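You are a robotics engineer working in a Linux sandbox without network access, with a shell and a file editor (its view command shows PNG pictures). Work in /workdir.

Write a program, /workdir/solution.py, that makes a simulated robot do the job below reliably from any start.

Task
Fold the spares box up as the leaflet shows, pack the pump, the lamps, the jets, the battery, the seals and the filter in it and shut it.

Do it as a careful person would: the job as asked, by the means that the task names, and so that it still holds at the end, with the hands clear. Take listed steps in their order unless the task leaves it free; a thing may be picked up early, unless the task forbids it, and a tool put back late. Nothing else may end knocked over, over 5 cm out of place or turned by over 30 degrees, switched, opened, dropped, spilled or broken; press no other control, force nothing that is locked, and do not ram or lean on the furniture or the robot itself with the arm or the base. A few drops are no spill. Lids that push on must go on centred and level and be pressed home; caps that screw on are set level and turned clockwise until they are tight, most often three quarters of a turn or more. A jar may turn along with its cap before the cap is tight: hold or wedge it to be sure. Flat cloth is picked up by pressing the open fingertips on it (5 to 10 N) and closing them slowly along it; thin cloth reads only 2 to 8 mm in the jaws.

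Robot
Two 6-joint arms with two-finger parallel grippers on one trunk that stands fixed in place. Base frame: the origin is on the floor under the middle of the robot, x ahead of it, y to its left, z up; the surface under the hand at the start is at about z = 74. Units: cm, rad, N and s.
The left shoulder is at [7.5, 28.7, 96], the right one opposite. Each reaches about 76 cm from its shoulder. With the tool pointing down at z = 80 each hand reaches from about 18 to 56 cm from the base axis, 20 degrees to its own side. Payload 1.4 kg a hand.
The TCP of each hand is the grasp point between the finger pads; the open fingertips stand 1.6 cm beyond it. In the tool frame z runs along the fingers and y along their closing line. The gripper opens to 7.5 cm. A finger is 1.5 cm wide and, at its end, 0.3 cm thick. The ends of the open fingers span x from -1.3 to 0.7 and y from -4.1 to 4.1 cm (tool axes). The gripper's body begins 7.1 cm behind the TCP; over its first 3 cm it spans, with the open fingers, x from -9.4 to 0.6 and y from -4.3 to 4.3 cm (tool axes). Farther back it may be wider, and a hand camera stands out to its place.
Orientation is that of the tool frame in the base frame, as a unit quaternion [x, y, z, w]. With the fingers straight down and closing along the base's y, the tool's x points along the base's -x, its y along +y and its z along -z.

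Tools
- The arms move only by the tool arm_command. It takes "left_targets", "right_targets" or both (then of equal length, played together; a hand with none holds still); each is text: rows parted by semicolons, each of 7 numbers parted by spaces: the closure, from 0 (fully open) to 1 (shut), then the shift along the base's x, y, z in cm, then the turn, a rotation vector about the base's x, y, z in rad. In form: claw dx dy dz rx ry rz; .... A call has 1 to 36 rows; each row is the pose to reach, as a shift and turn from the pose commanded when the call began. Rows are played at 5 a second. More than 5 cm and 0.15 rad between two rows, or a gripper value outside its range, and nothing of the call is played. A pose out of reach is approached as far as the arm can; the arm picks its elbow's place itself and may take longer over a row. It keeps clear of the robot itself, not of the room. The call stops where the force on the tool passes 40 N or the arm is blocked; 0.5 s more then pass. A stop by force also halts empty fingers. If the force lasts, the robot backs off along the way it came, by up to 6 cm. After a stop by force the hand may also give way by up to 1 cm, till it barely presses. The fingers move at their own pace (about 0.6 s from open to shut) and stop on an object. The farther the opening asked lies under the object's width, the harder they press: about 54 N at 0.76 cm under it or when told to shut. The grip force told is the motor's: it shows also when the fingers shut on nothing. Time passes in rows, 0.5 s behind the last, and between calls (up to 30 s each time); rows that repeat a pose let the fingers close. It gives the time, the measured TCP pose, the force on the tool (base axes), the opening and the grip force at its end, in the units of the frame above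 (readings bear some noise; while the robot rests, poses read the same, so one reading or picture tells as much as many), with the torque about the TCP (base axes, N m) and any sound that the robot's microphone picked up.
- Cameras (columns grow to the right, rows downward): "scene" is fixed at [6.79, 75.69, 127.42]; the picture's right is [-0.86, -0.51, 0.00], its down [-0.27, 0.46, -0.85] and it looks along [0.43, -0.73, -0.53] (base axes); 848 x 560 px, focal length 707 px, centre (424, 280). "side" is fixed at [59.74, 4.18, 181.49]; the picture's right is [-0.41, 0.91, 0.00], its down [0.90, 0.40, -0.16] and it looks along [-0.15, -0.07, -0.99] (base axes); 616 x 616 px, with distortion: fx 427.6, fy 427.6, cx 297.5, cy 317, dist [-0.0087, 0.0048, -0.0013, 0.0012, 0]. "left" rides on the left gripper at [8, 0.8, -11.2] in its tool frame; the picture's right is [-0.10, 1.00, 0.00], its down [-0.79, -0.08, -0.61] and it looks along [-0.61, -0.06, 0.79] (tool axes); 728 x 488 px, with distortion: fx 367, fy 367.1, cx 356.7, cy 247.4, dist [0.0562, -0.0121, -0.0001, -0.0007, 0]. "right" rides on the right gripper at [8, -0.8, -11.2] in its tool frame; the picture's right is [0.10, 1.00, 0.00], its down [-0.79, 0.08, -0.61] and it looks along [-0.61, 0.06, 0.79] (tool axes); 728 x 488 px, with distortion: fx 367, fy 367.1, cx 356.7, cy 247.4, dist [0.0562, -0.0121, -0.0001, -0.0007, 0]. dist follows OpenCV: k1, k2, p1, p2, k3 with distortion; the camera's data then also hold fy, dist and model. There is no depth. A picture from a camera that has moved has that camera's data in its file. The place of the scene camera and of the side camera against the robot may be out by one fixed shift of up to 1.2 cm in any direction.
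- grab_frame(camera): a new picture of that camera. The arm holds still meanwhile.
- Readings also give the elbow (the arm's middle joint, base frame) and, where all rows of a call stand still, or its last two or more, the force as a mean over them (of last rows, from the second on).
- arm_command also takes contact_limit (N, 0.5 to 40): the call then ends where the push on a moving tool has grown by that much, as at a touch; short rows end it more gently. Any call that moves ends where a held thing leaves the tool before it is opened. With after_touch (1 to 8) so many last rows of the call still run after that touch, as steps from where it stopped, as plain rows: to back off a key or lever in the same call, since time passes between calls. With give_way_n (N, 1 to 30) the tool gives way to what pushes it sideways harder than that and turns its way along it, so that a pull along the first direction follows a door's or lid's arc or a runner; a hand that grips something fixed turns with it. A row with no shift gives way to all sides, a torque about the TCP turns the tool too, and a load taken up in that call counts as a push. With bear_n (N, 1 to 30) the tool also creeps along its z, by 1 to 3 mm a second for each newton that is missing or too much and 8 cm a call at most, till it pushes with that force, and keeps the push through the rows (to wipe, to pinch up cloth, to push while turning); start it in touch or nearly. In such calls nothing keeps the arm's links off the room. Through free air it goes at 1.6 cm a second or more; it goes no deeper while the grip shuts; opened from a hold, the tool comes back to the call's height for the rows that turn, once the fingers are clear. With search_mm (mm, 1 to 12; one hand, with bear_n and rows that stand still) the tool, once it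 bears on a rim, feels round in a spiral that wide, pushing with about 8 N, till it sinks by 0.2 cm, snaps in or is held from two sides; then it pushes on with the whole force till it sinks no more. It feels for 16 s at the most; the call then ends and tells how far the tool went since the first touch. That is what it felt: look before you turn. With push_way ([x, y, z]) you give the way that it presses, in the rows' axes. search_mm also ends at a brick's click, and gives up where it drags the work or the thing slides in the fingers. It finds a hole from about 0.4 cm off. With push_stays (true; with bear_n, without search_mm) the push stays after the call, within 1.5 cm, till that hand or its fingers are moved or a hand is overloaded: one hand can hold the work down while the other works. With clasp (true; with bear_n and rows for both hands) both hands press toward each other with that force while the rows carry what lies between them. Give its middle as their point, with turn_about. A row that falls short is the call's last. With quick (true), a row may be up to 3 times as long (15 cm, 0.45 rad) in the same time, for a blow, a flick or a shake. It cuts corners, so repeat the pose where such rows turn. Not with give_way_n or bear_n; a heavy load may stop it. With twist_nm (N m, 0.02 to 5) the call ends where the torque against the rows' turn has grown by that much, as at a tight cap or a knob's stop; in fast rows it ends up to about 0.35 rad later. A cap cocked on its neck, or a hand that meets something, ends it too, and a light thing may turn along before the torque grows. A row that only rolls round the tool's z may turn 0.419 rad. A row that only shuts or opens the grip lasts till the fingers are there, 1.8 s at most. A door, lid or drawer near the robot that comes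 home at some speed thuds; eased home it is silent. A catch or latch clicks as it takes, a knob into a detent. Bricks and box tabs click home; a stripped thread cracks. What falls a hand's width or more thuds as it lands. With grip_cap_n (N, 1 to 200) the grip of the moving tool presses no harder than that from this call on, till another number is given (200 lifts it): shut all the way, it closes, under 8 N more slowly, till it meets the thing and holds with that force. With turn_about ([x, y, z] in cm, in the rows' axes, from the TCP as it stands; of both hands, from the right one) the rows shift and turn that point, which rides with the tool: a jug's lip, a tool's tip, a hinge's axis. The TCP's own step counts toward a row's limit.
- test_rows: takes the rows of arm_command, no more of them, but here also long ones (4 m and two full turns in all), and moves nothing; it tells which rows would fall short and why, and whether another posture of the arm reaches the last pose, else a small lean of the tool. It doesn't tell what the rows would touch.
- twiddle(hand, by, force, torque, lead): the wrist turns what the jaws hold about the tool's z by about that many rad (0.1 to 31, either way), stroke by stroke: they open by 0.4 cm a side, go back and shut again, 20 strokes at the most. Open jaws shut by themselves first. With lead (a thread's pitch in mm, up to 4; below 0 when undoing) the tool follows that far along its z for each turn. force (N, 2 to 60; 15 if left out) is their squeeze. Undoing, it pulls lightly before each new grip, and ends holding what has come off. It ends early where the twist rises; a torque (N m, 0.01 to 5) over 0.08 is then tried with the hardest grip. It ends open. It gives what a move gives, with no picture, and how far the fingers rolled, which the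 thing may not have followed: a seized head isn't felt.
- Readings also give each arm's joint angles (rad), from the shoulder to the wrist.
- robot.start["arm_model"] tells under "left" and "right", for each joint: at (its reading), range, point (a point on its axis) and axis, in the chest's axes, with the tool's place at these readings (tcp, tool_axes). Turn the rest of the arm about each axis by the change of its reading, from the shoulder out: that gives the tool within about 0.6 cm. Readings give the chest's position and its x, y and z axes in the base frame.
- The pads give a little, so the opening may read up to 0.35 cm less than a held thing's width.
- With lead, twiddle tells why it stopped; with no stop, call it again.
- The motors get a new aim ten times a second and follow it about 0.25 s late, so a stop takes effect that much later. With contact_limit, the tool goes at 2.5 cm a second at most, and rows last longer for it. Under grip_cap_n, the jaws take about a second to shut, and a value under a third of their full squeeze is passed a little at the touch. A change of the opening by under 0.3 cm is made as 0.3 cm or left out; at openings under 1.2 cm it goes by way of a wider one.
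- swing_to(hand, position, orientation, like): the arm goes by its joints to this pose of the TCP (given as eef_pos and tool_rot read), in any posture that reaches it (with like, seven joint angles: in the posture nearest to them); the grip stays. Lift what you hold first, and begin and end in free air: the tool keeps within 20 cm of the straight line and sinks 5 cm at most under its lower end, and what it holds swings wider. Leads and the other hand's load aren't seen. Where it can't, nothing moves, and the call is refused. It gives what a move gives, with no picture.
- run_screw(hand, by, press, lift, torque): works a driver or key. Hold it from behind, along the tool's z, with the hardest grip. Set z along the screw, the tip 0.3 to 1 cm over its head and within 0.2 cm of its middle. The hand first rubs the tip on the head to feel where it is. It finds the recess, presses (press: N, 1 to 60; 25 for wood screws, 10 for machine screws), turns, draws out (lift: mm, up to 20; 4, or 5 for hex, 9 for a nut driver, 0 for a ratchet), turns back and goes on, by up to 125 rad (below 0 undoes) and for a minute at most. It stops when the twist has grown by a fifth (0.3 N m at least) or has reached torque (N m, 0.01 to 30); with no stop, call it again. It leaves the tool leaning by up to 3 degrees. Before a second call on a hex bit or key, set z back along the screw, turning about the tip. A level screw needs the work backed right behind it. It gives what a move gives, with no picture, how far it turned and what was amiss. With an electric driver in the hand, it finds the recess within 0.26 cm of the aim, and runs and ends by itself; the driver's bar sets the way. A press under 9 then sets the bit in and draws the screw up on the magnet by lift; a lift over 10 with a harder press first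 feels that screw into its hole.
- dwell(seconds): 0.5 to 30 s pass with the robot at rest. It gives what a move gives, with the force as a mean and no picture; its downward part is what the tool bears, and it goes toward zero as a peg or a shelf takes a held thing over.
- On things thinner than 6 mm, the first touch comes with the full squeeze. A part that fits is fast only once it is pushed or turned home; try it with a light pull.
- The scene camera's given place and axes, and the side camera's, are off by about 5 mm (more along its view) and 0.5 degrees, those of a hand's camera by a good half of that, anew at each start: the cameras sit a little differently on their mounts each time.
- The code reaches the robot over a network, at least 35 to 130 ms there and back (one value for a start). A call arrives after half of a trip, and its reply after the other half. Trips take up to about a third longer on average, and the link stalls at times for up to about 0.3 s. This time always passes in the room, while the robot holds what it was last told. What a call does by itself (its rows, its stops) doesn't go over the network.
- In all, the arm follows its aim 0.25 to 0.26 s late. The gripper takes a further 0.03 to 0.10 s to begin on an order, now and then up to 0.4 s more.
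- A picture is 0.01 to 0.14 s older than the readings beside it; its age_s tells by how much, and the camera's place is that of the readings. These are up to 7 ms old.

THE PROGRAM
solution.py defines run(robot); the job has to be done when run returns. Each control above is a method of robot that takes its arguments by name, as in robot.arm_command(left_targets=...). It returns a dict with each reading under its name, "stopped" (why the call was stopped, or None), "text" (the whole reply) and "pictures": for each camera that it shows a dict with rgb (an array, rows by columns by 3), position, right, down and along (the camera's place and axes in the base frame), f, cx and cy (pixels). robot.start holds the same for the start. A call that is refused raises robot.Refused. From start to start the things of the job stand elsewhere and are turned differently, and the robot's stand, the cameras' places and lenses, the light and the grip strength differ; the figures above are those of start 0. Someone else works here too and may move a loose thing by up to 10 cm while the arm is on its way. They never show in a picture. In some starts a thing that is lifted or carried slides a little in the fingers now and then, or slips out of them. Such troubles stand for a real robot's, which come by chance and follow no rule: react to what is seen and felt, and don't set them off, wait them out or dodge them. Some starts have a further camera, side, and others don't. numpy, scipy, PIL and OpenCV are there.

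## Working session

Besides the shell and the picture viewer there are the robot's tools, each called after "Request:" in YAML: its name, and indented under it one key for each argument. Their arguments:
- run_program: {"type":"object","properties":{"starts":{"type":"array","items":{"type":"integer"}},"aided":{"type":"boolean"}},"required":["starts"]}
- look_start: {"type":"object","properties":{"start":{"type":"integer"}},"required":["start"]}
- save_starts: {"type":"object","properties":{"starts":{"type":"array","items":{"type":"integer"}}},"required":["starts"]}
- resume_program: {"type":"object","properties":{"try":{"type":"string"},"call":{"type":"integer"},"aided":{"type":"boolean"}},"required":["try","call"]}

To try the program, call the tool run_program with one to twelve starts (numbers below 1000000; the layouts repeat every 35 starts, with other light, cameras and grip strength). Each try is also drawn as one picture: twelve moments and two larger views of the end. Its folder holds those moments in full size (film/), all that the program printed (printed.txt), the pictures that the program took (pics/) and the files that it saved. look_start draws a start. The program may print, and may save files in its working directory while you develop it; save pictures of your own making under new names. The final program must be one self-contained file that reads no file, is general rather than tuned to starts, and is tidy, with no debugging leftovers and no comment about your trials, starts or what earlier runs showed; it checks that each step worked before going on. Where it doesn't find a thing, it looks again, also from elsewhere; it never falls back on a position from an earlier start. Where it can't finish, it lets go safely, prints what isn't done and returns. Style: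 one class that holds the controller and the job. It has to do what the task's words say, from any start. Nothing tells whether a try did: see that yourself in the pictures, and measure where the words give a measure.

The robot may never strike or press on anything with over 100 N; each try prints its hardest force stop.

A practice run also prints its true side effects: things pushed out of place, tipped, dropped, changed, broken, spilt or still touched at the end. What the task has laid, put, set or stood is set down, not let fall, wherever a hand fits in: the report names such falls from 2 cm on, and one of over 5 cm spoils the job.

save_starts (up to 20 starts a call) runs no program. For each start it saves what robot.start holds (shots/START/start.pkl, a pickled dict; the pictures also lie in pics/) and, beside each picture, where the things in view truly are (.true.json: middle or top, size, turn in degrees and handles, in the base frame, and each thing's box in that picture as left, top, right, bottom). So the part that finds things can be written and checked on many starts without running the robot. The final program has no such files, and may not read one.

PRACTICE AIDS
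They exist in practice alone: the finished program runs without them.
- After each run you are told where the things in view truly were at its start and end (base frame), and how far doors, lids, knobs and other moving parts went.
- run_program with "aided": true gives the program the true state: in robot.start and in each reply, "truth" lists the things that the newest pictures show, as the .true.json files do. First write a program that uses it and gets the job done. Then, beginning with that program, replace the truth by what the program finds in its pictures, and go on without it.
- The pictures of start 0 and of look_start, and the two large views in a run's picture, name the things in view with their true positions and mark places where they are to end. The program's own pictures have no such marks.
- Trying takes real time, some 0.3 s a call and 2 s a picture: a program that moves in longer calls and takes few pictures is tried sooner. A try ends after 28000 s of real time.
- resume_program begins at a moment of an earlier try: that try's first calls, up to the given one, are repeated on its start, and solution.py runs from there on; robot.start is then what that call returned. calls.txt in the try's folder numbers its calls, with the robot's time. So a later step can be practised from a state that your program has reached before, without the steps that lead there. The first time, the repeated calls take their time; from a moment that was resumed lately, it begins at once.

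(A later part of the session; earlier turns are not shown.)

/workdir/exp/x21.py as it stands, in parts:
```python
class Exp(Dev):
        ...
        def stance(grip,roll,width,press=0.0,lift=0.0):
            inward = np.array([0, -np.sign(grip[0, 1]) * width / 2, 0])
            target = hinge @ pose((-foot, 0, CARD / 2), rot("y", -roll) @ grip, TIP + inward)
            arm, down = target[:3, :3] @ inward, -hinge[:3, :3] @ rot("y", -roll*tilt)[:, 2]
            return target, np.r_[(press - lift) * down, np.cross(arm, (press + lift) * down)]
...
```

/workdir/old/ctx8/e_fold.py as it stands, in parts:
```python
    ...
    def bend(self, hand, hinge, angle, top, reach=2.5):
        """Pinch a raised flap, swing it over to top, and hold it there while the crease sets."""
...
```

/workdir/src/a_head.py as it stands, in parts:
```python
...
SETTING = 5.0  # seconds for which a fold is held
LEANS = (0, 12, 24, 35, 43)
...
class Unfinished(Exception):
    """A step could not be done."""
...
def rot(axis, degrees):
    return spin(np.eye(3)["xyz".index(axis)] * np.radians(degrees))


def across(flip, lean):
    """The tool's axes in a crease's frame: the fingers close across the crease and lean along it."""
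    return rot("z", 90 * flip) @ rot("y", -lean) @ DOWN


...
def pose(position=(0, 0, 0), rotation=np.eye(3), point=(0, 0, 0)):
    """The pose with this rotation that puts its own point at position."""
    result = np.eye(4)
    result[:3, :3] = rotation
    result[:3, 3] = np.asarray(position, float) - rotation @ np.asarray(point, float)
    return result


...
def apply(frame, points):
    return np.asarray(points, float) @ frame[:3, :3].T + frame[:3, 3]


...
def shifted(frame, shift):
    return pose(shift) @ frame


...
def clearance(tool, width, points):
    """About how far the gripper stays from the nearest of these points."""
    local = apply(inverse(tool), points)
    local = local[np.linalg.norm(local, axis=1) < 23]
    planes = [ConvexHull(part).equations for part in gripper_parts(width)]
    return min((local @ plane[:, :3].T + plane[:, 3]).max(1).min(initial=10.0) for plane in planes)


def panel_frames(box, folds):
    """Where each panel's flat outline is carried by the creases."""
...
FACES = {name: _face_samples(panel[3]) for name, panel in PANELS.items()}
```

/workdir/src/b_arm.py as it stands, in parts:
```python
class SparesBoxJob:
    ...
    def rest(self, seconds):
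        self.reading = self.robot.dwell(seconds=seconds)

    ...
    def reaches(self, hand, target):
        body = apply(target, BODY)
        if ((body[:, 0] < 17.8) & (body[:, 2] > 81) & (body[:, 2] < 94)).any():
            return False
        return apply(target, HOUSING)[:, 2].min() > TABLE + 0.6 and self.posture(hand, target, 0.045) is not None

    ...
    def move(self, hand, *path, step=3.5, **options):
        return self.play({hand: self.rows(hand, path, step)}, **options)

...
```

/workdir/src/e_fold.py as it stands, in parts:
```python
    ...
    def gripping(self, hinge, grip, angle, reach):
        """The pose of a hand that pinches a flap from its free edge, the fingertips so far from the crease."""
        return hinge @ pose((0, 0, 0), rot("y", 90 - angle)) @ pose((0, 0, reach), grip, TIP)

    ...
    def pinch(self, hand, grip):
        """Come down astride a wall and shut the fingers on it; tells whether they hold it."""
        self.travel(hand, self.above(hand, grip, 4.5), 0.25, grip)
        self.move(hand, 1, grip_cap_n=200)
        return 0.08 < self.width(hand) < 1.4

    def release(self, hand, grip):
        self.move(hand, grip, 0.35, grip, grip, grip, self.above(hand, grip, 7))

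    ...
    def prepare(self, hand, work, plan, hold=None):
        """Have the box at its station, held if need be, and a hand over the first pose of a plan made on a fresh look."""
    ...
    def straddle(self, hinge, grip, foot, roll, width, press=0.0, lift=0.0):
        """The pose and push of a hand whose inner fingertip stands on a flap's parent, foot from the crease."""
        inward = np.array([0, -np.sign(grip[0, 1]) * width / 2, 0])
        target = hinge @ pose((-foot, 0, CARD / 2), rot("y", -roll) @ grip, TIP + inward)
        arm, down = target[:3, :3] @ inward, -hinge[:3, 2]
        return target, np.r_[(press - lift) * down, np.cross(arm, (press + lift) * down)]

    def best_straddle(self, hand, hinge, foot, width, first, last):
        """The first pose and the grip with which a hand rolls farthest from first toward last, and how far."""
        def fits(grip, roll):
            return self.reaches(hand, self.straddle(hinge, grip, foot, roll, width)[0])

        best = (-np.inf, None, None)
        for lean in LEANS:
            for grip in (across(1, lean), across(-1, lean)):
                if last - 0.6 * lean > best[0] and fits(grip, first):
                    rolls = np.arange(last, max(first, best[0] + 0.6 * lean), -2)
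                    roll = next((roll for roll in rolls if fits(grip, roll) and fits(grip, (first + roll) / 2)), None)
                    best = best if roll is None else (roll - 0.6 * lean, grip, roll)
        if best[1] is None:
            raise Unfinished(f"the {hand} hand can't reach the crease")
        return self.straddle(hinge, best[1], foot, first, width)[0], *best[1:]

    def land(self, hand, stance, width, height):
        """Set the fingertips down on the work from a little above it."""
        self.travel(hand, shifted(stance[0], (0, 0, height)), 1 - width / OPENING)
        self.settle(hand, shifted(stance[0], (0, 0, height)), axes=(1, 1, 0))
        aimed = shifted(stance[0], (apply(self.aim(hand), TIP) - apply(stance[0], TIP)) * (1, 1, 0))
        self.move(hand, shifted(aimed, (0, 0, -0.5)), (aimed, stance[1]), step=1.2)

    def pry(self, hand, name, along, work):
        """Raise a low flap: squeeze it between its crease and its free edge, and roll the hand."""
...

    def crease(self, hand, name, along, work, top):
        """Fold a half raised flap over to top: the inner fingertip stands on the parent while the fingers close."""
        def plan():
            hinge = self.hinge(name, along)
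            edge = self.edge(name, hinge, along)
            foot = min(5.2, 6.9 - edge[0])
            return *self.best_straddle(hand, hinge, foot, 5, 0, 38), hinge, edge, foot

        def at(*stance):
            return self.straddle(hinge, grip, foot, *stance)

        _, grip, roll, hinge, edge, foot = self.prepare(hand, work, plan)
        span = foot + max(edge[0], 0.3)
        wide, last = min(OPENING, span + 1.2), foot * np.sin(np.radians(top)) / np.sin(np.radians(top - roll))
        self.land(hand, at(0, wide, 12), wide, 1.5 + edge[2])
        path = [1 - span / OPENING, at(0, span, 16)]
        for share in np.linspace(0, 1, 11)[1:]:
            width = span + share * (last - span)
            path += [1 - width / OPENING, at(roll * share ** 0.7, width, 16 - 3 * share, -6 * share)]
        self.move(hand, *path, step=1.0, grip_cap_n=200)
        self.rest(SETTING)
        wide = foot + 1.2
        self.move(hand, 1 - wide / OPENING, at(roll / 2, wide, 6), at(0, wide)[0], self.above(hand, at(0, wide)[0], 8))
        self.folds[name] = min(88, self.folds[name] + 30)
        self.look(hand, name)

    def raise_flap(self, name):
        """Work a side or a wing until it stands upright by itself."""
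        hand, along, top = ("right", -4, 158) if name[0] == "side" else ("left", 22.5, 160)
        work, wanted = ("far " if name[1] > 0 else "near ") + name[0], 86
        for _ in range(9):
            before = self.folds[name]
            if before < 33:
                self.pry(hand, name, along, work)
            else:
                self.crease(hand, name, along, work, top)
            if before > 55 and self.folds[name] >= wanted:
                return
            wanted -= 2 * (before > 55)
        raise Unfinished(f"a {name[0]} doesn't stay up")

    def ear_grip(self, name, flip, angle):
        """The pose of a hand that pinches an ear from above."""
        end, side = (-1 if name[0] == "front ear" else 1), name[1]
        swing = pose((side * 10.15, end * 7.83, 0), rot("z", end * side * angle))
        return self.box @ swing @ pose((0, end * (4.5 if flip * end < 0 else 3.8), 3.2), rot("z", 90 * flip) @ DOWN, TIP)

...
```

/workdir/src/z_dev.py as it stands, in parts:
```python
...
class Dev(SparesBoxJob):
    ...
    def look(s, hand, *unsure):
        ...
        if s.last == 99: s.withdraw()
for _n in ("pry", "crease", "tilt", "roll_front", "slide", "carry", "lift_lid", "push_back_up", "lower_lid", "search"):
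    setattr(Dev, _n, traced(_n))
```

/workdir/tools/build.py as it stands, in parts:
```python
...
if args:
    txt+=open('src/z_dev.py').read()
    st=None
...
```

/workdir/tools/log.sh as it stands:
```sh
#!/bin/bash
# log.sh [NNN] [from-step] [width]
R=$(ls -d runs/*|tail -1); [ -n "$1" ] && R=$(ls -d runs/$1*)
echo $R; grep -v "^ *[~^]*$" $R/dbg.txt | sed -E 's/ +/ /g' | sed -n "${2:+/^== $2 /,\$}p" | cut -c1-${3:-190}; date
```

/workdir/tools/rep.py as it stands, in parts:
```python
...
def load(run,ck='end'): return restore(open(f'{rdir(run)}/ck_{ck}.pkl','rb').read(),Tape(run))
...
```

```bash
cd /workdir; tools/log.sh | head -70
```

```text
runs/085_start10
== 6 the front wall with its top and the inner wall call 347 t 0
 347 t=0 tilt
 349 look r (38.9,-0.0,-5) sh 0.83/294 dr 0.0,-0.3,-0.1 err -0.2,-0.2,-0.1 F-=84(89) 
 357 look r (38.8,-0.0,-5) sh 0.85/298 dr 0.1,-0.2,-0.1 err -0.2,-0.2,-0.2 front=16(16) top=1(0) inner=1(-0) 
 359 t=603 roll_front
 361 look l (38.8,0.0,-5) sh 0.84/275 dr 0.0,0.2,-0.1 err -0.2,-0.2,-0.2 
 367 look r (38.8,0.0,-5) sh 0.89/285 dr 0.0,0.0,-0.0 err -0.2,-0.2,-0.1 
 372 roll_front:1429 r -0.1,-16.6,4.8 lag 0.1,-0.3,-0.3 F 0,-3,-0 w 0.13 | F-=88 S-=81 B-=-1 front=30 top=5 inner=4 F+=88
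 374 roll_front:1429 r -0.1,-15.2,6.6 lag 0.1,-0.4,-0.3 F 0,-1,-1 w 0.13 | F-=88 S-=81 B-=-1 front=40 top=7 inner=6 F+=88
 376 roll_front:1429 r -0.2,-13.4,8.0 lag 0.2,-0.5,-0.2 F 1,-3,-0 w 0.13 | F-=88 S-=81 B-=-1 front=52 top=8 inner=7 F+=88
 378 roll_front:1429 r -0.2,-11.4,9.0 lag 0.2,-0.5,-0.2 F -2,-2,-0 w 0.13 | F-=88 S-=81 B-=-1 front=65 top=8 inner=6 F+=88
 380 roll_front:1429 r -0.2,-9.5,9.5 lag 0.2,-0.3,-0.3 F -3,-2,0 w 0.13 | F-=88 S-=81 B-=-1 front=77 top=7 inner=6 F+=88
 382 roll_front:1429 r -0.1,-7.4,9.4 lag 0.1,-0.3,-0.3 F -1,-2,2 w 0.13 | F-=91 S-=81 B-=-1 front=90 top=7 inner=6 F+=91
 384 roll_front:1433 r -0.2,-8.0,7.6 lag 0.2,0.0,-0.7 F -0,-2,4 w 6.55 | F-=112 S-=80 B-=-1 front=93 top=28 inner=14 F+=116
 386 roll_front:1435 r -0.1,-7.1,6.2 lag 0.1,-0.2,-0.5 F 0,-0,5 w 6.55 | F-=108 S-=80 B-=-1 front=93 top=51 inner=13 F+=111
 388 roll_front:1435 r -0.1,-7.0,5.6 lag 0.1,-0.1,-1.1 F -1,-2,8 w 6.55 | F-=105 S-=81 B-=-1 front=92 top=56 inner=17 F+=105
 390 roll_front:1435 r 0.0,-7.0,5.1 lag -0.0,-0.2,-1.6 F -1,-2,8 w 6.55 | F-=105 S-=81 B-=-1 front=92 top=49 inner=33 F+=104
 392 roll_front:1438 r -0.1,-6.4,5.2 lag 0.1,0.1,-1.0 F -0,-3,13 w 5.25 | F-=105 S-=83 B-=-1 front=92 top=48 inner=42 F+=104
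 394 roll_front:1438 r -0.1,-6.3,5.2 lag 0.1,0.0,-1.7 F -3,-6,19 w 4.94 | F-=104 S-=83 B-=-1 front=92 top=42 inner=54 F+=103
 396 roll_front:1438 r -0.1,-6.2,5.2 lag 0.1,-0.2,-2.5 F -1,-4,18 w 4.52 | F-=102 S-=83 B-=-1 front=92 top=38 inner=62 F+=102
 398 roll_front:1438 r -0.1,-6.1,5.0 lag 0.1,-0.4,-3.2 F -2,-4,22 w 4.0 | F-=101 S-=84 B-=-1 front=91 top=35 inner=72 F+=100
 400 roll_front:1438 r 0.0,-5.9,4.3 lag -0.0,-0.6,-3.3 F 1,1,12 w 4.03 | F-=94 S-=85 B-=-1 front=91 top=48 inner=77 F+=94
 402 roll_front:1438 r 0.0,-6.0,2.3 lag -0.0,-0.5,-1.3 F 0,-0,3 w 3.8 | F-=91 S-=86 B-=-1 front=90 top=48 inner=94 F+=91
 404 roll_front:1440 r 0.1,-6.4,2.3 lag -0.1,-0.4,-1.3 F 1,-1,4 w 3.07 | F-=90 S-=86 B-=-1 front=89 top=47 inner=103 F+=90
 ! stopped 405 roll_front<fold_front<exp stopped in row 1 (right hand): the held thing left the tool; the commanded pose is now the measured one
 406 roll_front:1440 r 0.1,-7.0,2.2 lag 0.0,0.0,0.0 F -0,0,-0 w 2.05 | F-=90 S-=87 B-=-1 front=90 top=50 inner=112 F+=90
 ! stopped 407 roll_front<fold_front<exp stopped in row 1 (right hand): the held thing left the tool; the commanded pose is now the measured one
 408 roll_front:1440 r 0.1,-7.0,2.2 lag 0.0,0.0,0.0 F 0,1,0 w 1.61 | F-=90 S-=88 B-=-1 front=90 top=51 inner=118 F+=90
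 ! stopped 409 roll_front<fold_front<exp stopped in row 1 (right hand): the held thing left the tool; the commanded pose is now the measured one
 410 roll_front:1440 r 0.0,-7.1,2.1 lag 0.0,0.0,0.0 F 0,-0,-0 w 0.91 | back=-1 F-=90 S-=88 B-=-1 front=91 top=56 inner=122 F+=90
 412 roll_front:1440 r 0.2,-7.2,2.0 lag -0.2,-0.6,-1.0 F -1,2,6 w 0.83 | back=-1 F-=90 S-=88 B-=-1 front=90 top=58 inner=122 F+=90
 414 roll_front:1440 r 0.2,-7.2,2.0 lag -0.2,-0.6,-1.0 F 0,1,4 w 0.83 | back=-1 F-=90 S-=88 B-=-1 front=90 top=58 inner=121 F+=90
 415 look r (39.6,-2.5,-4) sh 0.66/143 dr 0.0,-0.1,0.1 err 0.7,-0.9,2.0 front=86(78) top=20(29) inner=20(88) back=-2(2) S-=82(86) 
 417 t=645 roll_front
 ! 418 right hand out of reach, approached as far as the arm can: row 13 (row 13: joint 4 at its end (1 is at the shoulder); short by 1.2 cm and 0.0 rad)
 419 look l (39.3,-2.7,-6) sh 0.77/234 dr 0.2,0.1,-0.3 err -0.2,-0.2,-0.1 front=87(51) inner=20(70) 
 425 look r (39.2,-2.7,-6) sh 0.81/211 dr 0.2,0.1,-0.1 err -0.3,-0.2,-0.2 top=19(24) inner=20(70) 
 430 roll_front:1429 r -0.1,-6.4,9.5 lag 0.1,-0.4,-0.3 F 0,0,-0 w 0.08 | F-=85 S-=81 front=51 top=24 inner=70 F+=85
 432 roll_front:1429 r -0.2,-6.1,9.4 lag 0.2,-0.5,-0.2 F 1,0,-1 w 0.08 | F-=85 S-=81 front=51 top=24 inner=70 F+=85
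 434 roll_front:1429 r -0.2,-6.1,9.4 lag 0.2,-0.5,-0.3 F 0,1,1 w 0.08 | F-=85 S-=81 front=51 top=24 inner=70 F+=85
 436 roll_front:1429 r -0.1,-6.0,9.3 lag 0.1,-0.4,-0.3 F 0,-1,1 w 0.08 | F-=85 S-=81 front=51 top=24 inner=70 F+=85
 438 roll_front:1429 r -0.3,-5.9,9.1 lag 0.3,-0.5,-0.1 F 1,-0,1 w 0.08 | F-=85 S-=81 front=51 top=24 inner=70 F+=85
 440 roll_front:1429 r -0.2,-5.9,9.0 lag 0.2,-0.3,-0.2 F -1,0,-0 w 0.08 | F-=85 S-=81 front=51 top=24 inner=70 F+=85
 442 roll_front:1433 r -0.4,-7.6,6.8 lag 0.4,-0.3,0.1 F 1,-0,1 w 6.47 | F-=85 S-=81 front=48 top=27 inner=70 F+=85
 444 roll_front:1435 r -0.5,-8.2,5.5 lag 0.5,1.0,0.2 F -1,-2,5 w 6.47 | F-=80 S-=82 front=33 top=36 inner=82 F+=85
 446 roll_front:1435 r -0.5,-9.0,3.8 lag 0.5,1.9,0.7 F 1,-4,4 w 6.47 | F-=81 S-=81 front=16 top=40 inner=94 F+=85
 448 roll_front:1435 r -0.4,-9.6,2.6 lag 0.4,2.4,0.9 F -0,-3,2 w 6.47 | F-=81 S-=81 top=40 inner=94 F+=85
 450 roll_front:1438 r -0.5,-9.8,2.0 lag 0.5,3.6,2.1 F 0,-4,1 w 5.3 | F-=81 S-=81 front=1 top=42 inner=97 F+=85
 452 roll_front:1438 r -0.6,-9.8,1.6 lag 0.5,3.5,1.9 F 0,-4,3 w 5.04 | F-=81 S-=81 top=43 inner=99 F+=85
 454 roll_front:1438 r -0.5,-9.8,1.2 lag 0.5,3.4,1.4 F 1,-5,4 w 4.58 | F-=81 S-=81 top=45 inner=110 F+=85
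 456 roll_front:1438 r -0.6,-9.8,1.0 lag 0.6,3.3,0.8 F 0,-4,4 w 4.03 | F-=83 S-=81 top=47 inner=116 F+=85
 458 roll_front:1438 r -0.6,-9.8,1.0 lag 0.6,3.2,0.0 F -1,-6,5 w 4.03 | F-=83 S-=81 top=47 inner=117 F+=85
 460 roll_front:1438 r -0.7,-9.3,1.3 lag 0.7,2.8,-0.3 F -0,-3,3 w 4.0 | F-=83 S-=81 top=47 inner=116 F+=85
 462 roll_front:1440 r -0.7,-8.9,1.4 lag 0.7,2.1,-0.4 F 1,-2,2 w 3.02 | F-=84 S-=81 top=49 inner=119 F+=85
 464 roll_front:1440 r -0.8,-8.6,1.3 lag 0.8,1.4,-0.3 F 0,-0,2 w 2.24 | F-=84 S-=81 front=1 top=50 inner=123 F+=85
 466 roll_front:1440 r -0.7,-8.6,1.3 lag 0.7,1.1,-0.3 F -0,-1,2 w 1.64 | F-=85 S-=81 front=3 top=50 inner=124 F+=85
 468 roll_front:1440 r -0.7,-8.7,1.4 lag 0.7,0.9,-0.4 F -0,-1,2 w 0.91 | F-=85 S-=81 front=5 top=51 inner=124 F+=86
 470 roll_front:1440 r -0.6,-8.3,1.4 lag 0.6,0.5,-0.4 F 0,1,1 w 0.23 | F-=85 S-=81 front=8 top=50 inner=126 F+=86
 472 roll_front:1440 r -0.6,-8.3,1.4 lag 0.6,0.5,-0.4 F -0,-0,2 w 0.23 | F-=85 S-=81 front=8 top=50 inner=126 F+=86
 473 look r (39.2,-2.5,-6) sh 0.85/246 dr 0.1,-0.0,-0.1 err -0.3,-0.1,-0.1 front=19(18) top=51(30) inner=54(74) 
 475 t=682 roll_front
 476 look r (39.2,-2.6,-6) sh 0.82/252 dr 0.1,0.0,-0.1 err -0.3,-0.2,-0.2 top=50(30) inner=55(74) 
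 481 roll_front:1429 r -0.5,-10.6,6.2 lag 0.5,-0.3,-0.1 F 1,-1,-0 w 0.05 | F-=85 S-=81 front=23 top=30 inner=77 F+=86
 483 roll_front:1429 r -0.4,-9.8,6.5 lag 0.4,-0.1,-0.0 F -1,-1,0 w 0.05 | F-=85 S-=81 front=29 top=31 inner=77 F+=86
 485 roll_front:1429 r -0.4,-8.9,6.5 lag 0.4,0.1,0.1 F -0,-2,1 w 0.05 | F-=85 S-=81 front=32 top=32 inner=80 F+=86
 487 roll_front:1429 r -0.4,-8.1,6.5 lag 0.4,0.4,0.1 F -1,-1,0 w 0.08 | F-=85 S-=81 front=32 top=33 inner=83 F+=86
 489 roll_front:1429 r -0.3,-7.0,6.2 lag 0.3,0.4,0.2 F 1,1,0 w 0.05 | F-=85 S-=81 front=24 top=30 inner=74 F+=86
 491 roll_front:1429 r -0.4,-6.0,5.7 lag 0.4,0.4,0.4 F 0,-0,0 w 0.05 | F-=85 S-=81 front=24 top=30 inner=74 F+=86
 493 roll_front:1433 r -0.6,-8.2,3.0 lag 0.6,1.0,0.2 F -1,-1,2 w 6.5 | F-=85 S-=81 top=24 inner=63 F+=86
```

```bash
cd /workdir; cut -c1-210 runs/044*/dbg.txt | sed -E 's/ +/ /g' | head -40; cat exp/x15.py; sed -n '/def rolling/,$p' old/ctx8/e_fold.py
```

```text
209 t=341.4 w5.3! r at [ 0.1 -6.9 4.21] lag [-0.11 0.63 -0.09] F [ 0.98 -2.13 7.9 ] w 5.25 g 0.1 | top=92 in=16 fr=84 F+=89 F-=89 S-=90 B-=-4 | ([39.4, -0.3, 74.1], -5.0, 0) 
211 t=342.4 w5.0! r at [ 0.09 -6.57 2.94] lag [-0.11 0.27 0.5 ] F [1.35 1.82 3.9 ] w 4.99 g 0.7 | top=90 in=39 fr=87 F+=89 F-=90 S-=90 B-=-4 | ([39.4, -0.3, 74.1], -5.0, 0) 
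213 t=343.7 w4.5! r at [ 0.08 -6.16 1.32] lag [-0.1 -0.2 1.36] F [0.09 1.31 2.4 ] w 4.5 g 1.6 | top=96 in=43 fr=88 F+=90 F-=90 S-=90 B-=-4 | ([39.4, -0.3, 74.1], -5.0, 0) 
215 t=344.8 w4.0! r at [ 0.06 -6.16 0.86] lag [-0.07 -0.35 0.94] F [-1.26 0.7 2.5 ] w 4.03 g 2.2 | top=97 in=46 fr=88 F+=90 F-=90 S-=90 B-=-4 | ([39.4, -0.3, 74.1], -5.0, 0) 
217 t=345.8 w3.9! r at [ 0.15 -6.18 0.79] lag [-0.15 -0.37 0.21] F [1.05 1.79 1.6 ] w 3.87 g 2.3 | top=96 in=49 fr=88 F+=90 F-=90 S-=90 B-=-4 | ([39.4, -0.3, 74.1], -5.0, 0) 
219 t=346.8 w3.9! r at [ 0.09 -6.13 0.86] lag [-0.09 -0.42 0.14] F [-0.44 1.67 -1.7 ] w 3.87 g 2.7 | top=96 in=48 fr=88 F+=90 F-=90 S-=90 B-=-4 | ([39.4, -0.3, 74.1], -5.0, 0) 
== checkpoint low call 219 t 346.8
 ! stopped 220 stopped in row 1 (right hand): the held thing left the tool; the commanded pose is now the measured one
221 t=348.2 w3.0! r at [ 0.16 -6.48 0.85] lag [0. 0. 0.] F [-0.12 0.19 -0.5 ] w 2.94 g 2.8 | top=97 in=61 fr=89 F+=90 F-=90 S-=90 B-=-4 | ([39.4, -0.3, 74.2], -5.0, 0) STOP
 ! stopped 222 stopped in row 1 (right hand): the held thing left the tool; the commanded pose is now the measured one
223 t=349.3 w2.2! r at [ 0.16 -6.78 1. ] lag [0. 0. 0.] F [-0.03 0.4 0.6 ] w 2.13 g 12.3 | top=83 in=83 fr=89 bk=1 F+=90 F-=90 S-=90 B-=-4 | ([39.4, -0.1, 74.2], -5.0, 1) STOP
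225 t=350.1 w1.6! r at [ 0.18 -6.89 1.05] lag [-0.18 -0.61 -0.05] F [1.38 1.52 0.3 ] w 1.77 g 13.9 | top=76 in=93 fr=89 bk=1 F+=90 F-=90 S-=89 B-=-4 | ([39.4, 0.0, 74.2], -5.0, 1) 
 ! stopped 226 stopped in row 1 (right hand): the held thing left the tool; the commanded pose is now the measured one
227 t=351.2 w1.0! r at [-0.04 -7.41 0.95] lag [0. 0. 0.] F [ 0.9 0.08 -1.5 ] w 1.22 g 4.9 | top=76 in=103 fr=90 F+=90 F-=90 S-=89 B-=-4 | ([39.3, -0.3, 74.2], -5.0, 0) STOP
229 t=352.0 w0.3! r at [-0.01 -7.57 0.91] lag [ 0.01 -0.23 0.1 ] F [ 0.51 1.15 -0.9 ] w 0.86 g 40.2 | top=80 in=101 fr=90 F+=90 F-=90 S-=89 B-=-4 | ([39.3, -0.3, 74.2], -5.0, 0) 
== checkpoint pinched call 229 t 352.0
231 t=353.4 press! r at [ 0.01 -7.62 0.65] lag [-0.07 -0.23 -0.36] F [-0.46 -0.44 16.7 ] w 0.86 g 39.8 | top=80 in=101 fr=90 bk=-1 F+=90 F-=90 S-=89 B-=-4 | ([39.3, -0.3, 74.2], -5.0, 0) 
233 t=354.7 open! r at [-0. -7.8 0.21] lag [-0.06 -0.05 0.08] F [-0.28 -0.22 14.7 ] w 2.26 g 0.0 | top=80 in=99 fr=90 F+=90 F-=90 S-=89 B-=-4 | ([39.3, -0.3, 74.1], -5.0, 0) 
235 t=356.1 look r at [ 0.24 -7.45 7.75] lag [ 0.08 -0.07 0.54] F [ 0.81 -0.03 -1.6 ] w 2.26 g 0.1 | top=80 in=99 fr=90 F+=90 F-=90 S-=89 B-=-4 | ([39.0, -0.6, 74.1], -5.0, 0) 
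== checkpoint end call 235 t 356.1
class Exp(Dev):
    def exp(s):
        h='right';self=s;hand=h
        grip = rot("z", 90) @ DOWN
        hinge = self.hinge("front", 0)
        grip = grip if self.reaches(hand, hinge @ pose((9, 0, 3), grip, TIP)) else rot("z", -90) @ DOWN
        def at(width,y,z,tilt,F=0):
            out=np.array([0, -np.sign(grip[0, 1]) * width / 2, 0])
            T=pose(apply(self.box,(0,y,z)),hinge[:3,:3]@rot('y',tilt)@grip,TIP+out)
            return [1-width/OPENING,(T,(0,0,-F))]
        for w,y,z,t,F in ((5.3,-3.7,4.8,15,9),(5.0,-3.8,3.8,8,11),(4.5,-4.1,2.8,3,11),(4.0,-4.5,1.8,0,9),(3.9,-4.6,1.0,0,5),(3.9,-4.6,1.0,0,0)):
            s.move(h,*at(w,y,z,t,F),step=1.5,grip_cap_n=200);s.tell(h,'w%.1f!'%w)
        s.ck('low')
        for w in (3,2.2,1.6,1.0,0.3):
            s.move(h,*at(w,-8.3+w/2+max(w,1)/2,1.0,0,0),step=1.5);s.tell(h,'w%.1f!'%w)
        s.ck('pinched')
        s.move(h,*at(0.3,-7.65,0.3,0,15),step=1.5,grip_cap_n=9);s.tell(h,'press!')
        s.move(h,0.7);s.tell(h,'open!')
        s.move(h,s.above(h,s.aim(h),8));s.look(h)
    def rolling(self, grip, front, bend, width, tilt, force, reach=3.7, slant=0.0):
        """The pose and push of a hand whose inner fingertip bears on the inner wall's outer face."""
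        folds = {**self.folds, "front": front, "top": bend, "inner": bend}
        frame, hinge = panel_frames(self.box, folds)["inner"], self.hinge("front", 0)
        inward = np.array([0, -np.sign(grip[0, 1]) * (width / 2 + 0.15), 0])
        turn = hinge[:3, :3] @ rot("y", tilt) @ grip
        push = force * spin(np.radians(slant) * hinge[:3, 1]) @ frame[:3, 2]
        return (pose(apply(frame, (0, -14.15 - reach, -0.15)), turn, TIP + inward), np.r_[push, np.cross(turn @ inward, push)])

    def roll_front(self, hand):
        hinge = self.hinge("front", 0)
        grip = rot("z", 90) @ DOWN
        grip = grip if self.reaches(hand, hinge @ pose((9, 0, 3), grip, TIP)) else rot("z", -90) @ DOWN
        front, bend = self.folds["front"], (self.folds["top"] + self.folds["inner"]) / 2
        edge = self.edge("inner", hinge, 0)
        total = front + 2 * bend
        tilt = np.interp(total, (30, 90), (40, 22))
        under = hinge @ pose((edge[0] + 0.3, 0, max(0.5, edge[2] - 1.8)), rot("y", tilt) @ grip, TIP)
        outside = shifted(under, 1.5 * hinge[:3, 0])
        self.travel(hand, self.above(hand, outside, 3), 0.98, outside, under)
        self.tell(hand, 'under!')
        path = []
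        for share in np.linspace(0, 1, 7)[1:]:
            f, b = front + share * (75 - front), bend + share * max(0, 25 - bend)
            total = f + 2 * b
            path.append(self.rolling(grip, f, b, 0.1, np.interp(total, (30, 90), (40, 22)), 3.5, slant=-np.interp(total, (20, 70), (35, 0))))
        for e in path:
            self.move(hand, e, step=1.5); self.tell(hand, 'up!')
        path = []
        for share in np.linspace(0, 1, 5)[1:]:
            path += [1 - 6.5 * share / OPENING, self.rolling(grip, 75 + 15 * share, b + 5 * share, 6.5 * share, 22, 4)]
        self.move(hand, *path, step=1.5); self.tell(hand, 'open!')
        for bend in (40, 48, 56):
            self.move(hand, self.rolling(grip, 90, bend, 6.5, 22, 6), step=1.5); self.tell(hand, 'down!')
        self.ck('down')
        for bend, tilt in ((57, 20), (63, 17), (70, 12), (77, 8), (84, 3), (90, 0)):
            target = self.rolling(grip, 90, bend, 0, tilt, 0)[0]
            width = max(0.9, (8.3 + apply(inverse(self.box) @ target, TIP)[1] - 0.15) / np.cos(np.radians(tilt)))
            target, push = self.rolling(grip, 90, bend, width, tilt, 6)
            self.move(hand, 1 - width / OPENING, (target, (0, 0, min(-2, push[2]))), step=1.5, grip_cap_n=30); self.tell(hand, 'close!')
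        self.move(hand, 0.95, (target, (0, 0, -6)), 0.95); self.tell(hand, 'shut!')
        self.move(hand, 0.6, target, target, self.above(hand, target, 8))
```

```bash
cd /workdir; for r in 037 038 039 040 041 042 043; do echo "--$r"; cut -c1-170 runs/$r*/dbg.txt | sed -E 's/ +/ /g; s/ lag \[[^]]*\]//; s/ \| \(\[.*//' | grep -E "S[+-]=|bend|short" | awk 'NR<=14' ; done 2>/dev/null | head -90
```

```text
--037
38 t=52.4 rolled r at [11.05 -3.97 1.11] F [-2.85 0.77 19.2 ] w 5.17 g 0.1 | S+=4
40 t=55.1 look r at [11.9 -4.15 7.02] F [-0.41 0.04 -0.3 ] w 7.46 g 0.0 | S+=4
46 t=65.1 rolled r at [10.75 -3.94 2.28] F [ 0.05 -0.3 -0.5 ] w 2.91 g 0.0 | S+=22
48 t=68.7 look r at [12.19 -4.27 6.2 ] F [-0.82 -0.55 -0.9 ] w 7.46 g 0.1 | S+=22
54 t=78.5 rolled r at [ 9.91 -4.17 1.3 ] F [ 0.18 0.74 16.7 ] w 2.94 g 0.0 | S+=102
56 t=81.7 look r at [11.42 -4.11 6.16] F [1.69 1.41 0.1 ] w 7.46 g 0.0 | S+=53
bend 150 0.0
61 t=91.7 top r at [ 7.32 -3.67 1.41] F [-1.64 -0.49 5.9 ] w 0.21 g 60.0 | B+=-22 S+=146 F+=-21
 roll short [-0.47 -3.57 -0.89]
63 t=96.1 look r at [10.32 -4.29 7.19] F [-2.69 -2.24 0.2 ] w 5.28 g 0.0 | B+=-8 S+=83 F+=-7 fr=1
bend 150 0.0
68 t=105.6 top r at [ 7.69 -3.75 1.17] F [1.52 0.64 4.9 ] w 0.21 g 59.4 | B+=-24 S+=146 F+=-23 fr=1
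 roll short [-0.74 -3.01 -0.62]
70 t=109.8 look r at [10.38 -4.28 7.15] F [ 0.91 1.44 -0.4 ] w 5.28 g 0.0 | B+=-10 S+=86 F+=-10
--038
71 t=109.8 look r at [10.38 -4.28 7.15] F [ 0.91 1.44 -0.4 ] w 5.28 g 0.0 | S+=86 F+=-10 B+=-10
72 t=109.8 look r at [10.38 -4.28 7.15] F [ 0.91 1.44 -0.4 ] w 5.28 g 0.0 | S+=86 F+=-10 B+=-10
79 t=126.9 top r at [ 7.93 -3.51 3.45] F [ 0.14 1.94 -1.7 ] w 0.21 g 60.5 | S+=90 F+=151 fr=1 B+=-10 lid=2 bk=-3
81 t=131.0 look r at [ 5.46 -7.83 8.37] F [-0.11 0.79 -1. ] w 3.72 g 0.0 | S+=87 F+=87 fr=1 B+?=-10 lid=1 bk=-1
88 t=143.9 look r at [10.48 -4.3 8.14] F [-0.8 -0.82 -1.1 ] w 5.25 g 0.1 | S+=87 F+=87 B+=-10 lid?=1 F-?=1
 ! 90 right hand out of reach, approached as far as the arm can: row 9 (row 9: the arm would meet the robot's body; short by 0.5 cm and 0.017 rad)
100 t=161.4 rolled r at [-11.55 -3.93 1.19] F [-0.74 -0.5 19. ] w 5.17 g 0.0 | S+?=87 F+=87 B+?=-10 lid?=1 S-=5
102 t=164.1 look r at [-12.18 -4.04 7.3 ] F [0.4 1.47 0. ] w 7.49 g 0.0 | S+?=87 F+=87 B+?=-10 lid?=1 S-=5
108 t=174.1 rolled r at [-10.17 -3.58 1.57] F [ 0.25 -1.08 11.3 ] w 2.99 g 0.1 | S+?=87 F+=87 B+?=-10 lid?=1 S-=6
110 t=177.3 look r at [-12.13 -4.29 7.03] F [-0.32 0.16 -0.9 ] w 7.49 g 0.0 | S+?=87 F+=87 B+?=-10 lid?=1 S-=6
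116 t=186.6 rolled r at [-10.32 -3.76 1.56] F [ 0.86 1.13 11.3 ] w 3.07 g 0.0 | S+?=87 F+=87 B+?=-10 lid?=1 S-=7
118 t=189.8 look r at [-12.19 -3.86 7.24] F [ 0.77 2.01 -0.6 ] w 7.49 g 0.1 | S+?=87 F+=87 B+?=-10 lid?=1 S-=7
124 t=198.7 rolled r at [-10.69 -3.8 1.61] F [ 0.41 -0.05 12. ] w 3.17 g 0.1 | S+?=87 F+=86 B+?=-10 lid?=1 S-=19
126 t=202.0 look r at [-12.6 -4.24 7.24] F [ 2.14 1.46 -0.6 ] w 7.46 g 0.0 | S+?=87 F+=86 B+?=-10 lid?=1 S-=19
--039
71 t=109.8 look r at [10.38 -4.28 7.15] F [ 0.91 1.44 -0.4 ] w 5.28 g 0.0 | S+=86 F+=-10 B+=-10
72 t=109.8 look r at [10.38 -4.28 7.15] F [ 0.91 1.44 -0.4 ] w 5.28 g 0.0 | S+=86 F+=-10 B+=-10
79 t=127.0 top r at [ 7.93 -3.6 3.51] F [ 0.39 1.57 -0.9 ] w 0.21 g 59.7 | S+=90 F+=151 fr=1 B+=-10 lid=2 bk=-3
81 t=131.1 look r at [ 5.43 -7.95 8.33] F [ 0.18 0.13 -1.2 ] w 3.72 g 0.1 | S+=87 F+=87 fr=1 B+?=-10 lid=1 bk=-1
88 t=144.4 look r at [10.57 -4.32 7.9 ] F [-2.86 -1.85 -0.9 ] w 5.25 g 0.1 | S+=87 F+=87 B+=-10 lid?=1 F-?=1
--040
71 t=109.8 look r at [10.38 -4.28 7.15] F [ 0.91 1.44 -0.4 ] w 5.28 g 0.0 | S+=86 F+=-10 B+=-10
72 t=109.8 look r at [10.38 -4.28 7.15] F [ 0.91 1.44 -0.4 ] w 5.28 g 0.0 | S+=86 F+=-10 B+=-10
76 t=117.5 pinch r at [ 10.98 -12.17 3.55] F [-0.25 0.37 1.1 ] w 0.21 g 60.2 | S+=90 F+=-10 B+?=-10 lid=1 bk=-1
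79 t=127.0 top r at [ 8.03 -3.7 3.62] F [ 0.44 0.46 -0.9 ] w 0.21 g 60.0 | S+=90 F+=151 fr=1 B+=-10 lid=2 bk=-2
81 t=131.0 look r at [ 5.54 -7.88 8.31] F [-0.86 0.39 -0.4 ] w 3.72 g 0.0 | S+=87 F+=87 fr=1 B+?=-10 lid=1 bk=-1
88 t=144.2 look r at [10.48 -4.49 8. ] F [-1.15 -0.7 -0.8 ] w 5.25 g 0.1 | S+=87 F+=87 B+=-10 lid?=1 F-?=1
93 t=152.9 rolled r at [-11.9 -4.2 1.39] F [-2.54 0.39 18.5 ] w 6.53 g 8.5 | S+?=87 F+=87 B+?=-10 lid?=1 F-=1 S-=26
95 t=155.6 look r at [-12.16 -4.07 7.39] F [-0.16 -0.51 -0.2 ] w 7.49 g 0.0 | S+?=87 F+=87 B+?=-10 lid?=1 F-=1 S-=7
101 t=165.3 rolled r at [-10.4 -4.05 1.49] F [ 0.59 1.35 10.4 ] w 2.86 g 0.0 | S+?=87 F+=87 B+?=-10 lid?=1 F-=1 S-=16
103 t=168.3 look r at [-12.54 -4.54 7.4 ] F [ 0.75 1.87 -0.3 ] w 7.49 g 0.1 | S+?=87 F+=87 B+?=-10 lid?=1 F-=1 S-=16
109 t=178.1 rolled r at [-11.13 -3.93 2.18] F [-3.3 -0.18 13.8 ] w 4.81 g 11.4 | S+?=87 F+=87 B+?=-10 lid?=1 F-=1 S-=57
111 t=181.1 look r at [-12.84 -4.05 7.29] F [ 1.08 0.37 -0.8 ] w 7.49 g 0.3 | S+?=87 F+=87 B+?=-10 lid?=1 F-=1 S-=27
--041
71 t=109.8 look r at [10.38 -4.28 7.15] F [ 0.91 1.44 -0.4 ] w 5.28 g 0.0 | S+=86 F+=-10 B+=-10
72 t=109.8 look r at [10.38 -4.28 7.15] F [ 0.91 1.44 -0.4 ] w 5.28 g 0.0 | S+=86 F+=-10 B+=-10
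79 t=127.2 top r at [ 7.86 -3.54 3.35] F [ 0.05 3.34 -0.8 ] w 0.21 g 59.9 | S+=90 F+=151 B+=-10 lid=3 bk=-4
81 t=131.2 look r at [ 5.45 -7.96 8.31] F [-0.66 0.41 -0.8 ] w 3.69 g 0.0 | S+=87 F+=87 B+?=-10 lid=1 bk=-1
88 t=144.3 look r at [10.65 -4.41 8.07] F [2.86 2.95 0.3 ] w 5.25 g 0.1 | S+=87 F+=87 B+=-10 lid?=1 F-?=1
92 t=152.7 r18 r at [-11.63 -4.12 1.16] F [-1.18 0.9 17.1 ] w 5.1 g 0.2 | S+?=87 F+=86 B+?=-10 lid?=1 F-=1 S-=5
94 t=155.4 look r at [-12.42 -4.32 7.34] F [ 0.85 -0.53 -1.1 ] w 7.49 g 0.1 | S+?=87 F+=86 B+?=-10 lid?=1 F-=1 S-=5
98 t=162.1 r18 r at [-11.38 -4.16 1.1 ] F [-0.73 -0.86 18.8 ] w 4.89 g 0.0 | S+?=87 F+=86 B+?=-10 lid?=1 S-=6
100 t=164.9 look r at [-12.12 -4.31 7.34] F [ 0.61 1.06 -0.7 ] w 7.49 g 0.0 | S+?=87 F+=86 B+?=-10 lid?=1 S-=6
104 t=171.0 r18 r at [-12.01 -4.05 1.33] F [-1.2 1.2 17.6] w 5.82 g 2.1 | S+?=87 F+=86 B+?=-10 lid?=1 S-=23
106 t=173.8 look r at [-12.51 -4.17 7.2 ] F [ 0.59 1.35 -0.2 ] w 7.49 g 0.1 | S+?=87 F+=86 B+?=-10 lid?=1 S-=11
110 t=180.1 r18 r at [-12.23 -4.27 1.62] F [-0.75 0.54 0.7 ] w 6.11 g 0.1 | S+?=87 F+=86 B+?=-10 lid?=1 S-=10
112 t=182.6 look r at [-12. -3.85 6.32] F [ 0.9 2.38 -0.9 ] w 7.49 g 0.1 | S+?=87 F+=86 B+?=-10 lid?=1 S-=10
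116 t=189.0 r18 r at [-11.76 -3.92 1.33] F [-1.88 -0.36 19.8 ] w 6.47 g 6.8 | S+?=87 F+=86 B+?=-10 lid?=1 S-=35
--042
185 t=328.6 held l at [-2.62 4.85 0.77] F [ 0.26 0.52 17.4 ] w 0.31 g 0.0 | S-=86 F-=86 fr=16 top=1 B-=-4 F+?=86 S+=85
187 t=329.4 under! r at [ 0.4 -18.5 1.8] F [ 0.47 -0.76 -1. ] w 0.23 g 0.2 | S-=86 F-=86 fr=16 top=1 B-=-4 F+=86 S+?=85
189 t=330.6 up! r at [ 0.21 -16.53 5.17] F [-1.1 -1.2 0.6] w 0.21 g 0.1 | S-=86 F-=86 fr=31 top=5 B-=-4 in=4 F+=86 S+?=85
191 t=331.7 up! r at [ 0.24 -15.18 6.85] F [ 0.73 -1.54 -0.8 ] w 0.21 g 0.1 | S-=86 F-=86 fr=41 top=7 B-=-4 in=6 F+=86 S+?=85
193 t=332.7 up! r at [ 0.24 -13.47 8.2 ] F [-0.14 -1.92 0.6 ] w 0.21 g 0.0 | S-=86 F-=86 fr=52 top=8 B-=-4 in=7 F+=86 S+?=85
195 t=333.8 up! r at [ 0.22 -11.5 9.26] F [ 1.65 -1.67 -0.1 ] w 0.21 g 0.1 | S-=86 F-=86 fr=64 top=7 B-=-4 in=6 F+=86 S+?=85
197 t=334.8 up! r at [ 0.22 -9.57 9.76] F [-0.94 -1.99 -0.6 ] w 0.21 g 0.1 | S-=85 F-=88 fr=76 top=7 B-=-4 in=6 F+=88 S+?=85
199 t=335.8 up! r at [ 0.18 -7.4 9.57] F [ 2.67 -0.78 1.1 ] w 0.21 g 0.1 | S-=85 F-=90 fr=90 top=7 B-=-4 in=6 F+=90 S+?=85
201 t=337.3 open! r at [ 0.06 -8.15 7.69] F [-2.38 -2.71 3.9 ] w 6.55 g 0.1 | S-=85 F-=99 fr=91 top=27 B-=-4 in=13 F+=98 S+?=85
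203 t=338.4 down! r at [ 0.17 -7.27 6.14] F [-2.57 -1.72 5.3 ] w 6.55 g 0.3 | S-=85 F-=96 fr=91 top=52 B-=-4 in=13 F+=95 S+?=85
205 t=339.2 down! r at [ 0.15 -7.03 5.3 ] F [0.04 0.71 5. ] w 6.55 g 1.0 | S-=85 F-=96 fr=91 top=62 B-=-4 in=13 F+=96 S+?=85
207 t=340.1 down! r at [ 0.14 -7.04 4.16] F [-2.67 0.68 4.8 ] w 6.58 g 1.4 | S-=88 F-=96 fr=89 top=81 B-=-4 in=13 F+=96 S+?=85
209 t=341.2 close! r at [ 0.13 -6.12 4.01] F [-1.05 -0.59 4.5 ] w 4.6 g 0.6 | S-=90 F-=89 fr=87 top=94 B-=-4 in=11 F+=90 S+?=85
211 t=342.0 close! r at [ 0.17 -6.25 4.02] F [-1.17 -1.6 5.8 ] w 3.85 g 0.6 | S-=90 F-=90 fr=88 top=97 B-=-4 in=12 F+=90 S+?=85
--043
209 t=341.2 close! r at [ 0.11 -6.22 4.25] F [-2.3 -1.3 6.1] w 4.21 g 2.2 | top=91 in=12 fr=86 F+=93 F-=93 S-=90 B-=-4
211 t=342.0 close! r at [ 0.17 -6.23 4. ] F [-1.81 -1.16 3.9 ] w 3.82 g 0.7 | top=96 in=11 fr=89 F+=92 F-=92 S-=91 B-=-4
213 t=343.0 w3.0! r at [ 0.19 -6.47 4.37] F [-0.58 0.95 3.1 ] w 3.07 g 3.5 | top=97 in=14 fr=90 F+=91 F-=92 S-=91 B-=-4
215 t=344.1 w2.4! r at [ 0.15 -6.71 4.4 ] F [-1.57 -0.43 2. ] w 2.5 g 7.5 | top=98 in=21 fr=90 F+=90 F-=91 S-=91 B-=-4
217 t=344.9 w1.9! r at [ 0.25 -7.07 4.41] F [-1.19 -2.61 1.3 ] w 1.77 g 12.6 | top=98 in=40 fr=90 F+=90 F-=91 S-=91 B-=-4
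219 t=346.2 w1.5! r at [ 0.19 -7.09 4.44] F [-0.85 0.53 1. ] w 1.64 g 10.6 | top=98 in=43 fr=90 F+=90 F-=90 S-=91 B-=-4
221 t=347.6 w1.1! r at [ 0.2 -7.33 4.45] F [-0.56 -0.45 1.7 ] w 1.27 g 14.3 | top=98 in=60 fr=90 F+=90 F-=90 S-=91 B-=-4
223 t=348.4 w0.5! r at [ 0.29 -7.32 4.49] F [-0.14 -0.71 2. ] w 1.22 g 51.9 | top=97 in=62 fr=90 F+=90 F-=90 S-=91 B-=-4
225 t=349.6 w0.5! r at [ 0.4 -7.45 4.37] F [-0.3 -0.03 13.2 ] w 1.22 g 52.6 | top=97 in=62 fr=89 F+=90 F-=90 S-=91 B-=-4
227 t=350.9 open! r at [ 0.4 -7.18 3.34] F [-0.42 1.47 3.3 ] w 2.24 g 0.9 | top=96 in=54 fr=89 F+=90 F-=90 S-=90 B-=-4
```

```bash
cd /workdir; python3 - <<'E'
t=open('src/e_fold.py').read()
a=t.index("    def best_straddle");b=t.index("    def land(")
t=t[:a]+'''    def farthest(self, hand, stance, first, last, lean_cost):
        """The grip across a crease with which a hand's stance gets farthest from first toward last, and how far."""
        def fits(grip, angle):
            return self.reaches(hand, stance(grip, angle))

        best = (-np.inf, None, None)
        for lean in LEANS:
            for grip in (across(1, lean), across(-1, lean)):
                if last - lean_cost * lean > best[0] and fits(grip, first):
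                    angles = np.arange(last, max(first, best[0] + lean_cost * lean), -2)
                    angle = next((angle for angle in angles if fits(grip, angle) and fits(grip, (first + angle) / 2)), None)
                    best = best if angle is None else (angle - lean_cost * lean, grip, angle)
        if best[1] is None:
            raise Unfinished(f"the {hand} hand can't reach the crease")
        return stance(best[1], first), *best[1:]

    def best_straddle(self, hand, hinge, foot, width, first, last):
        return self.farthest(hand, lambda grip, roll: self.straddle(hinge, grip, foot, roll, width)[0], first, last, 0.6)

'''+t[b:]
a=t.index("    def raise_flap");b=t.index("    def ear_grip(")
t=t[:a]+'''    def bend(self, hand, name, along, work):
        """Pinch a standing side and swing it far over the floor, against its ears, which jam on the flat walls."""
        def plan():
            hinge = self.hinge(name, along)
            return *self.farthest(hand, lambda grip, angle: self.gripping(hinge, grip, angle, 2.6), 90, 150, 0.05), hinge

        upright, grip, top, hinge = self.prepare(hand, work, plan)
        arc = [self.gripping(hinge, grip, angle, 2.6) for angle in np.linspace(90, top, 5)]
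        if self.pinch(hand, shifted(upright, hinge[:3, 0] * 3.5 * np.cos(np.radians(self.folds[name])))):
            self.move(hand, *[(target, np.r_[0, 0, -3, -14 * k * hinge[:3, 1]]) for k, target in enumerate(arc)])
            self.rest(SETTING + 2)
            self.move(hand, *arc[-2::-1])
            self.folds[name] = 84
        self.release(hand, upright)
        self.look(hand, name)

    def raise_flap(self, name):
        """Work a side or a wing until it stands upright by itself."""
        hand, along = ("right", -4) if name[0] == "side" else ("left", 22.5)
        work, wanted = ("far " if name[1] > 0 else "near ") + name[0], 86
        for _ in range(10):
            before = self.folds[name]
            if before < 33:
                self.pry(hand, name, along, work)
            elif before < 60 or name[0] == "wing":
                self.crease(hand, name, along, work)
            else:
                self.bend(hand, name, along, work)
            if before > 55 and self.folds[name] >= wanted:
                return
            wanted -= 1.5 * (before > 55)
        raise Unfinished(f"a {name[0]} doesn't stay up")

'''+t[b:]
t=t.replace('''    def crease(self, hand, name, along, work, top):
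        """Fold a half raised flap over to top:''','''    def crease(self, hand, name, along, work, top=160):
        """Fold a half raised flap over to top:''')
open('src/e_fold.py','w').write(t)
t=open('src/z_dev.py').read()
t=t.replace('("pry", "crease",','("pry", "crease", "bend",')
open('src/z_dev.py','w').write(t)
E
cat > tmp/r1.py <<'E'
exec(open('/workdir/tools/rep.py').read().split("if __name__")[0])
s=load(77,6)
for side in (1,-1):
  for x in (37,38,39,40,42,44,47):
    out=[]
    for yaw in (-5,-12,5):
      s.box=pose((x,0,74),rot('z',yaw));hinge=s.hinge(('side',side),-4)
      try:
        _,g,top=s.farthest('right',lambda g,a:s.gripping(hinge,g,a,2.6),90,150,0.05);out.append((top,round(np.degrees(np.arccos(-g[2,2]))),int(np.sign(g[0,1]))))
      except Unfinished: out.append(None)
    print(side,x,out)
E
python3 tmp/r1.py
```

```text
1 37 [(np.int64(150), 0, -1), (np.int64(150), 0, -1), (np.int64(150), 0, -1)]
1 38 [(np.int64(150), 0, -1), (np.int64(150), 0, -1), (np.int64(150), 0, -1)]
1 39 [(np.int64(150), 0, -1), (np.int64(150), 0, -1), (np.int64(150), 0, 1)]
1 40 [(np.int64(150), 12, -1), (np.int64(150), 0, -1), (np.int64(150), 0, 1)]
1 42 [(np.int64(150), 12, -1), (np.int64(150), 12, -1), (np.int64(150), 0, 1)]
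1 44 [(np.int64(150), 24, -1), (np.int64(150), 12, -1), (np.int64(148), 35, -1)]
1 47 [(np.int64(148), 35, -1), (np.int64(150), 24, -1), None]
-1 37 [(np.float64(148.0), 24, 1), (np.float64(150.0), 24, 1), (np.float64(144.0), 35, 1)]
-1 38 [(np.float64(148.0), 35, 1), (np.float64(150.0), 24, 1), (np.float64(144.0), 35, 1)]
-1 39 [(np.float64(148.0), 35, 1), (np.float64(150.0), 24, 1), (np.float64(144.0), 43, 1)]
-1 40 [(np.float64(148.0), 35, 1), (np.float64(148.0), 24, 1), (np.float64(144.0), 43, 1)]
-1 42 [(np.float64(146.0), 35, 1), (np.float64(148.0), 35, 1), (np.float64(140.0), 43, 1)]
-1 44 [(np.float64(144.0), 43, 1), (np.float64(148.0), 35, 1), (np.float64(136.0), 43, 1)]
-1 47 [(np.float64(142.0), 43, 1), (np.float64(144.0), 35, 1), (np.float64(132.0), 43, 1)]
```

```bash
cd /workdir; cat > tmp/r1.py <<'E'
exec(open('/workdir/tools/rep.py').read().split("if __name__")[0])
s=load(77,6)
for side in (-1,1):
 s.folds.update({('side',-side):87,('front ear',-side):88})
 for along in (-6,-4,0,4):
  for x in (38,41):
    out=[]
    for yaw in (-5,-12):
      s.box=pose((x,0,74),rot('z',yaw));hinge=s.hinge(('side',side),along)
      fr=panel_frames(s.box,s.folds);pts=np.vstack([apply(fr[n],FACES[n]) for n in (('side',-side),('front ear',-side),('back ear',-side))])
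      try:
        _,g,top=s.farthest('right',lambda g,a:s.gripping(hinge,g,a,2.6),90,150,0.05);out.append((int(top),round(np.degrees(np.arccos(-g[2,2]))),int(np.sign(g[0,1])),round(float(clearance(s.gripping(hinge,g,top,2.6),0.3,pts)),1)))
      except Unfinished: out.append(None)
    print(side,along,x,out)
E
python3 tmp/r1.py
```

```text
-1 -6 38 [(148, 35, 1, 1.1), (150, 24, 1, 0.6)]
-1 -6 41 [(148, 35, 1, 1.1), (148, 24, 1, 1.1)]
-1 -4 38 [(148, 35, 1, 1.1), (150, 24, 1, 0.6)]
-1 -4 41 [(148, 35, 1, 1.1), (148, 35, 1, 1.1)]
-1 0 38 [(148, 35, 1, 1.1), (150, 24, 1, 1.9)]
-1 0 41 [(148, 35, 1, 1.1), (148, 35, 1, 1.1)]
-1 4 38 [(148, 35, 1, 2.5), (148, 24, 1, 2.4)]
-1 4 41 [(148, 35, 1, 2.5), (148, 35, 1, 2.5)]
1 -6 38 [(150, 0, -1, 1.5), (150, 0, -1, 1.5)]
1 -6 41 [(150, 0, -1, 1.5), (150, 0, -1, 1.5)]
1 -4 38 [(150, 0, -1, 1.9), (150, 0, -1, 1.9)]
1 -4 41 [(150, 12, -1, 1.9), (150, 12, -1, 1.9)]
1 0 38 [(150, 12, -1, 1.9), (150, 12, -1, 1.9)]
1 0 41 [(150, 24, -1, 1.9), (150, 12, -1, 1.9)]
1 4 38 [(150, 24, -1, 1.9), (150, 12, -1, 1.9)]
1 4 41 [(150, 24, -1, 1.9), (150, 24, -1, 1.9)]
```

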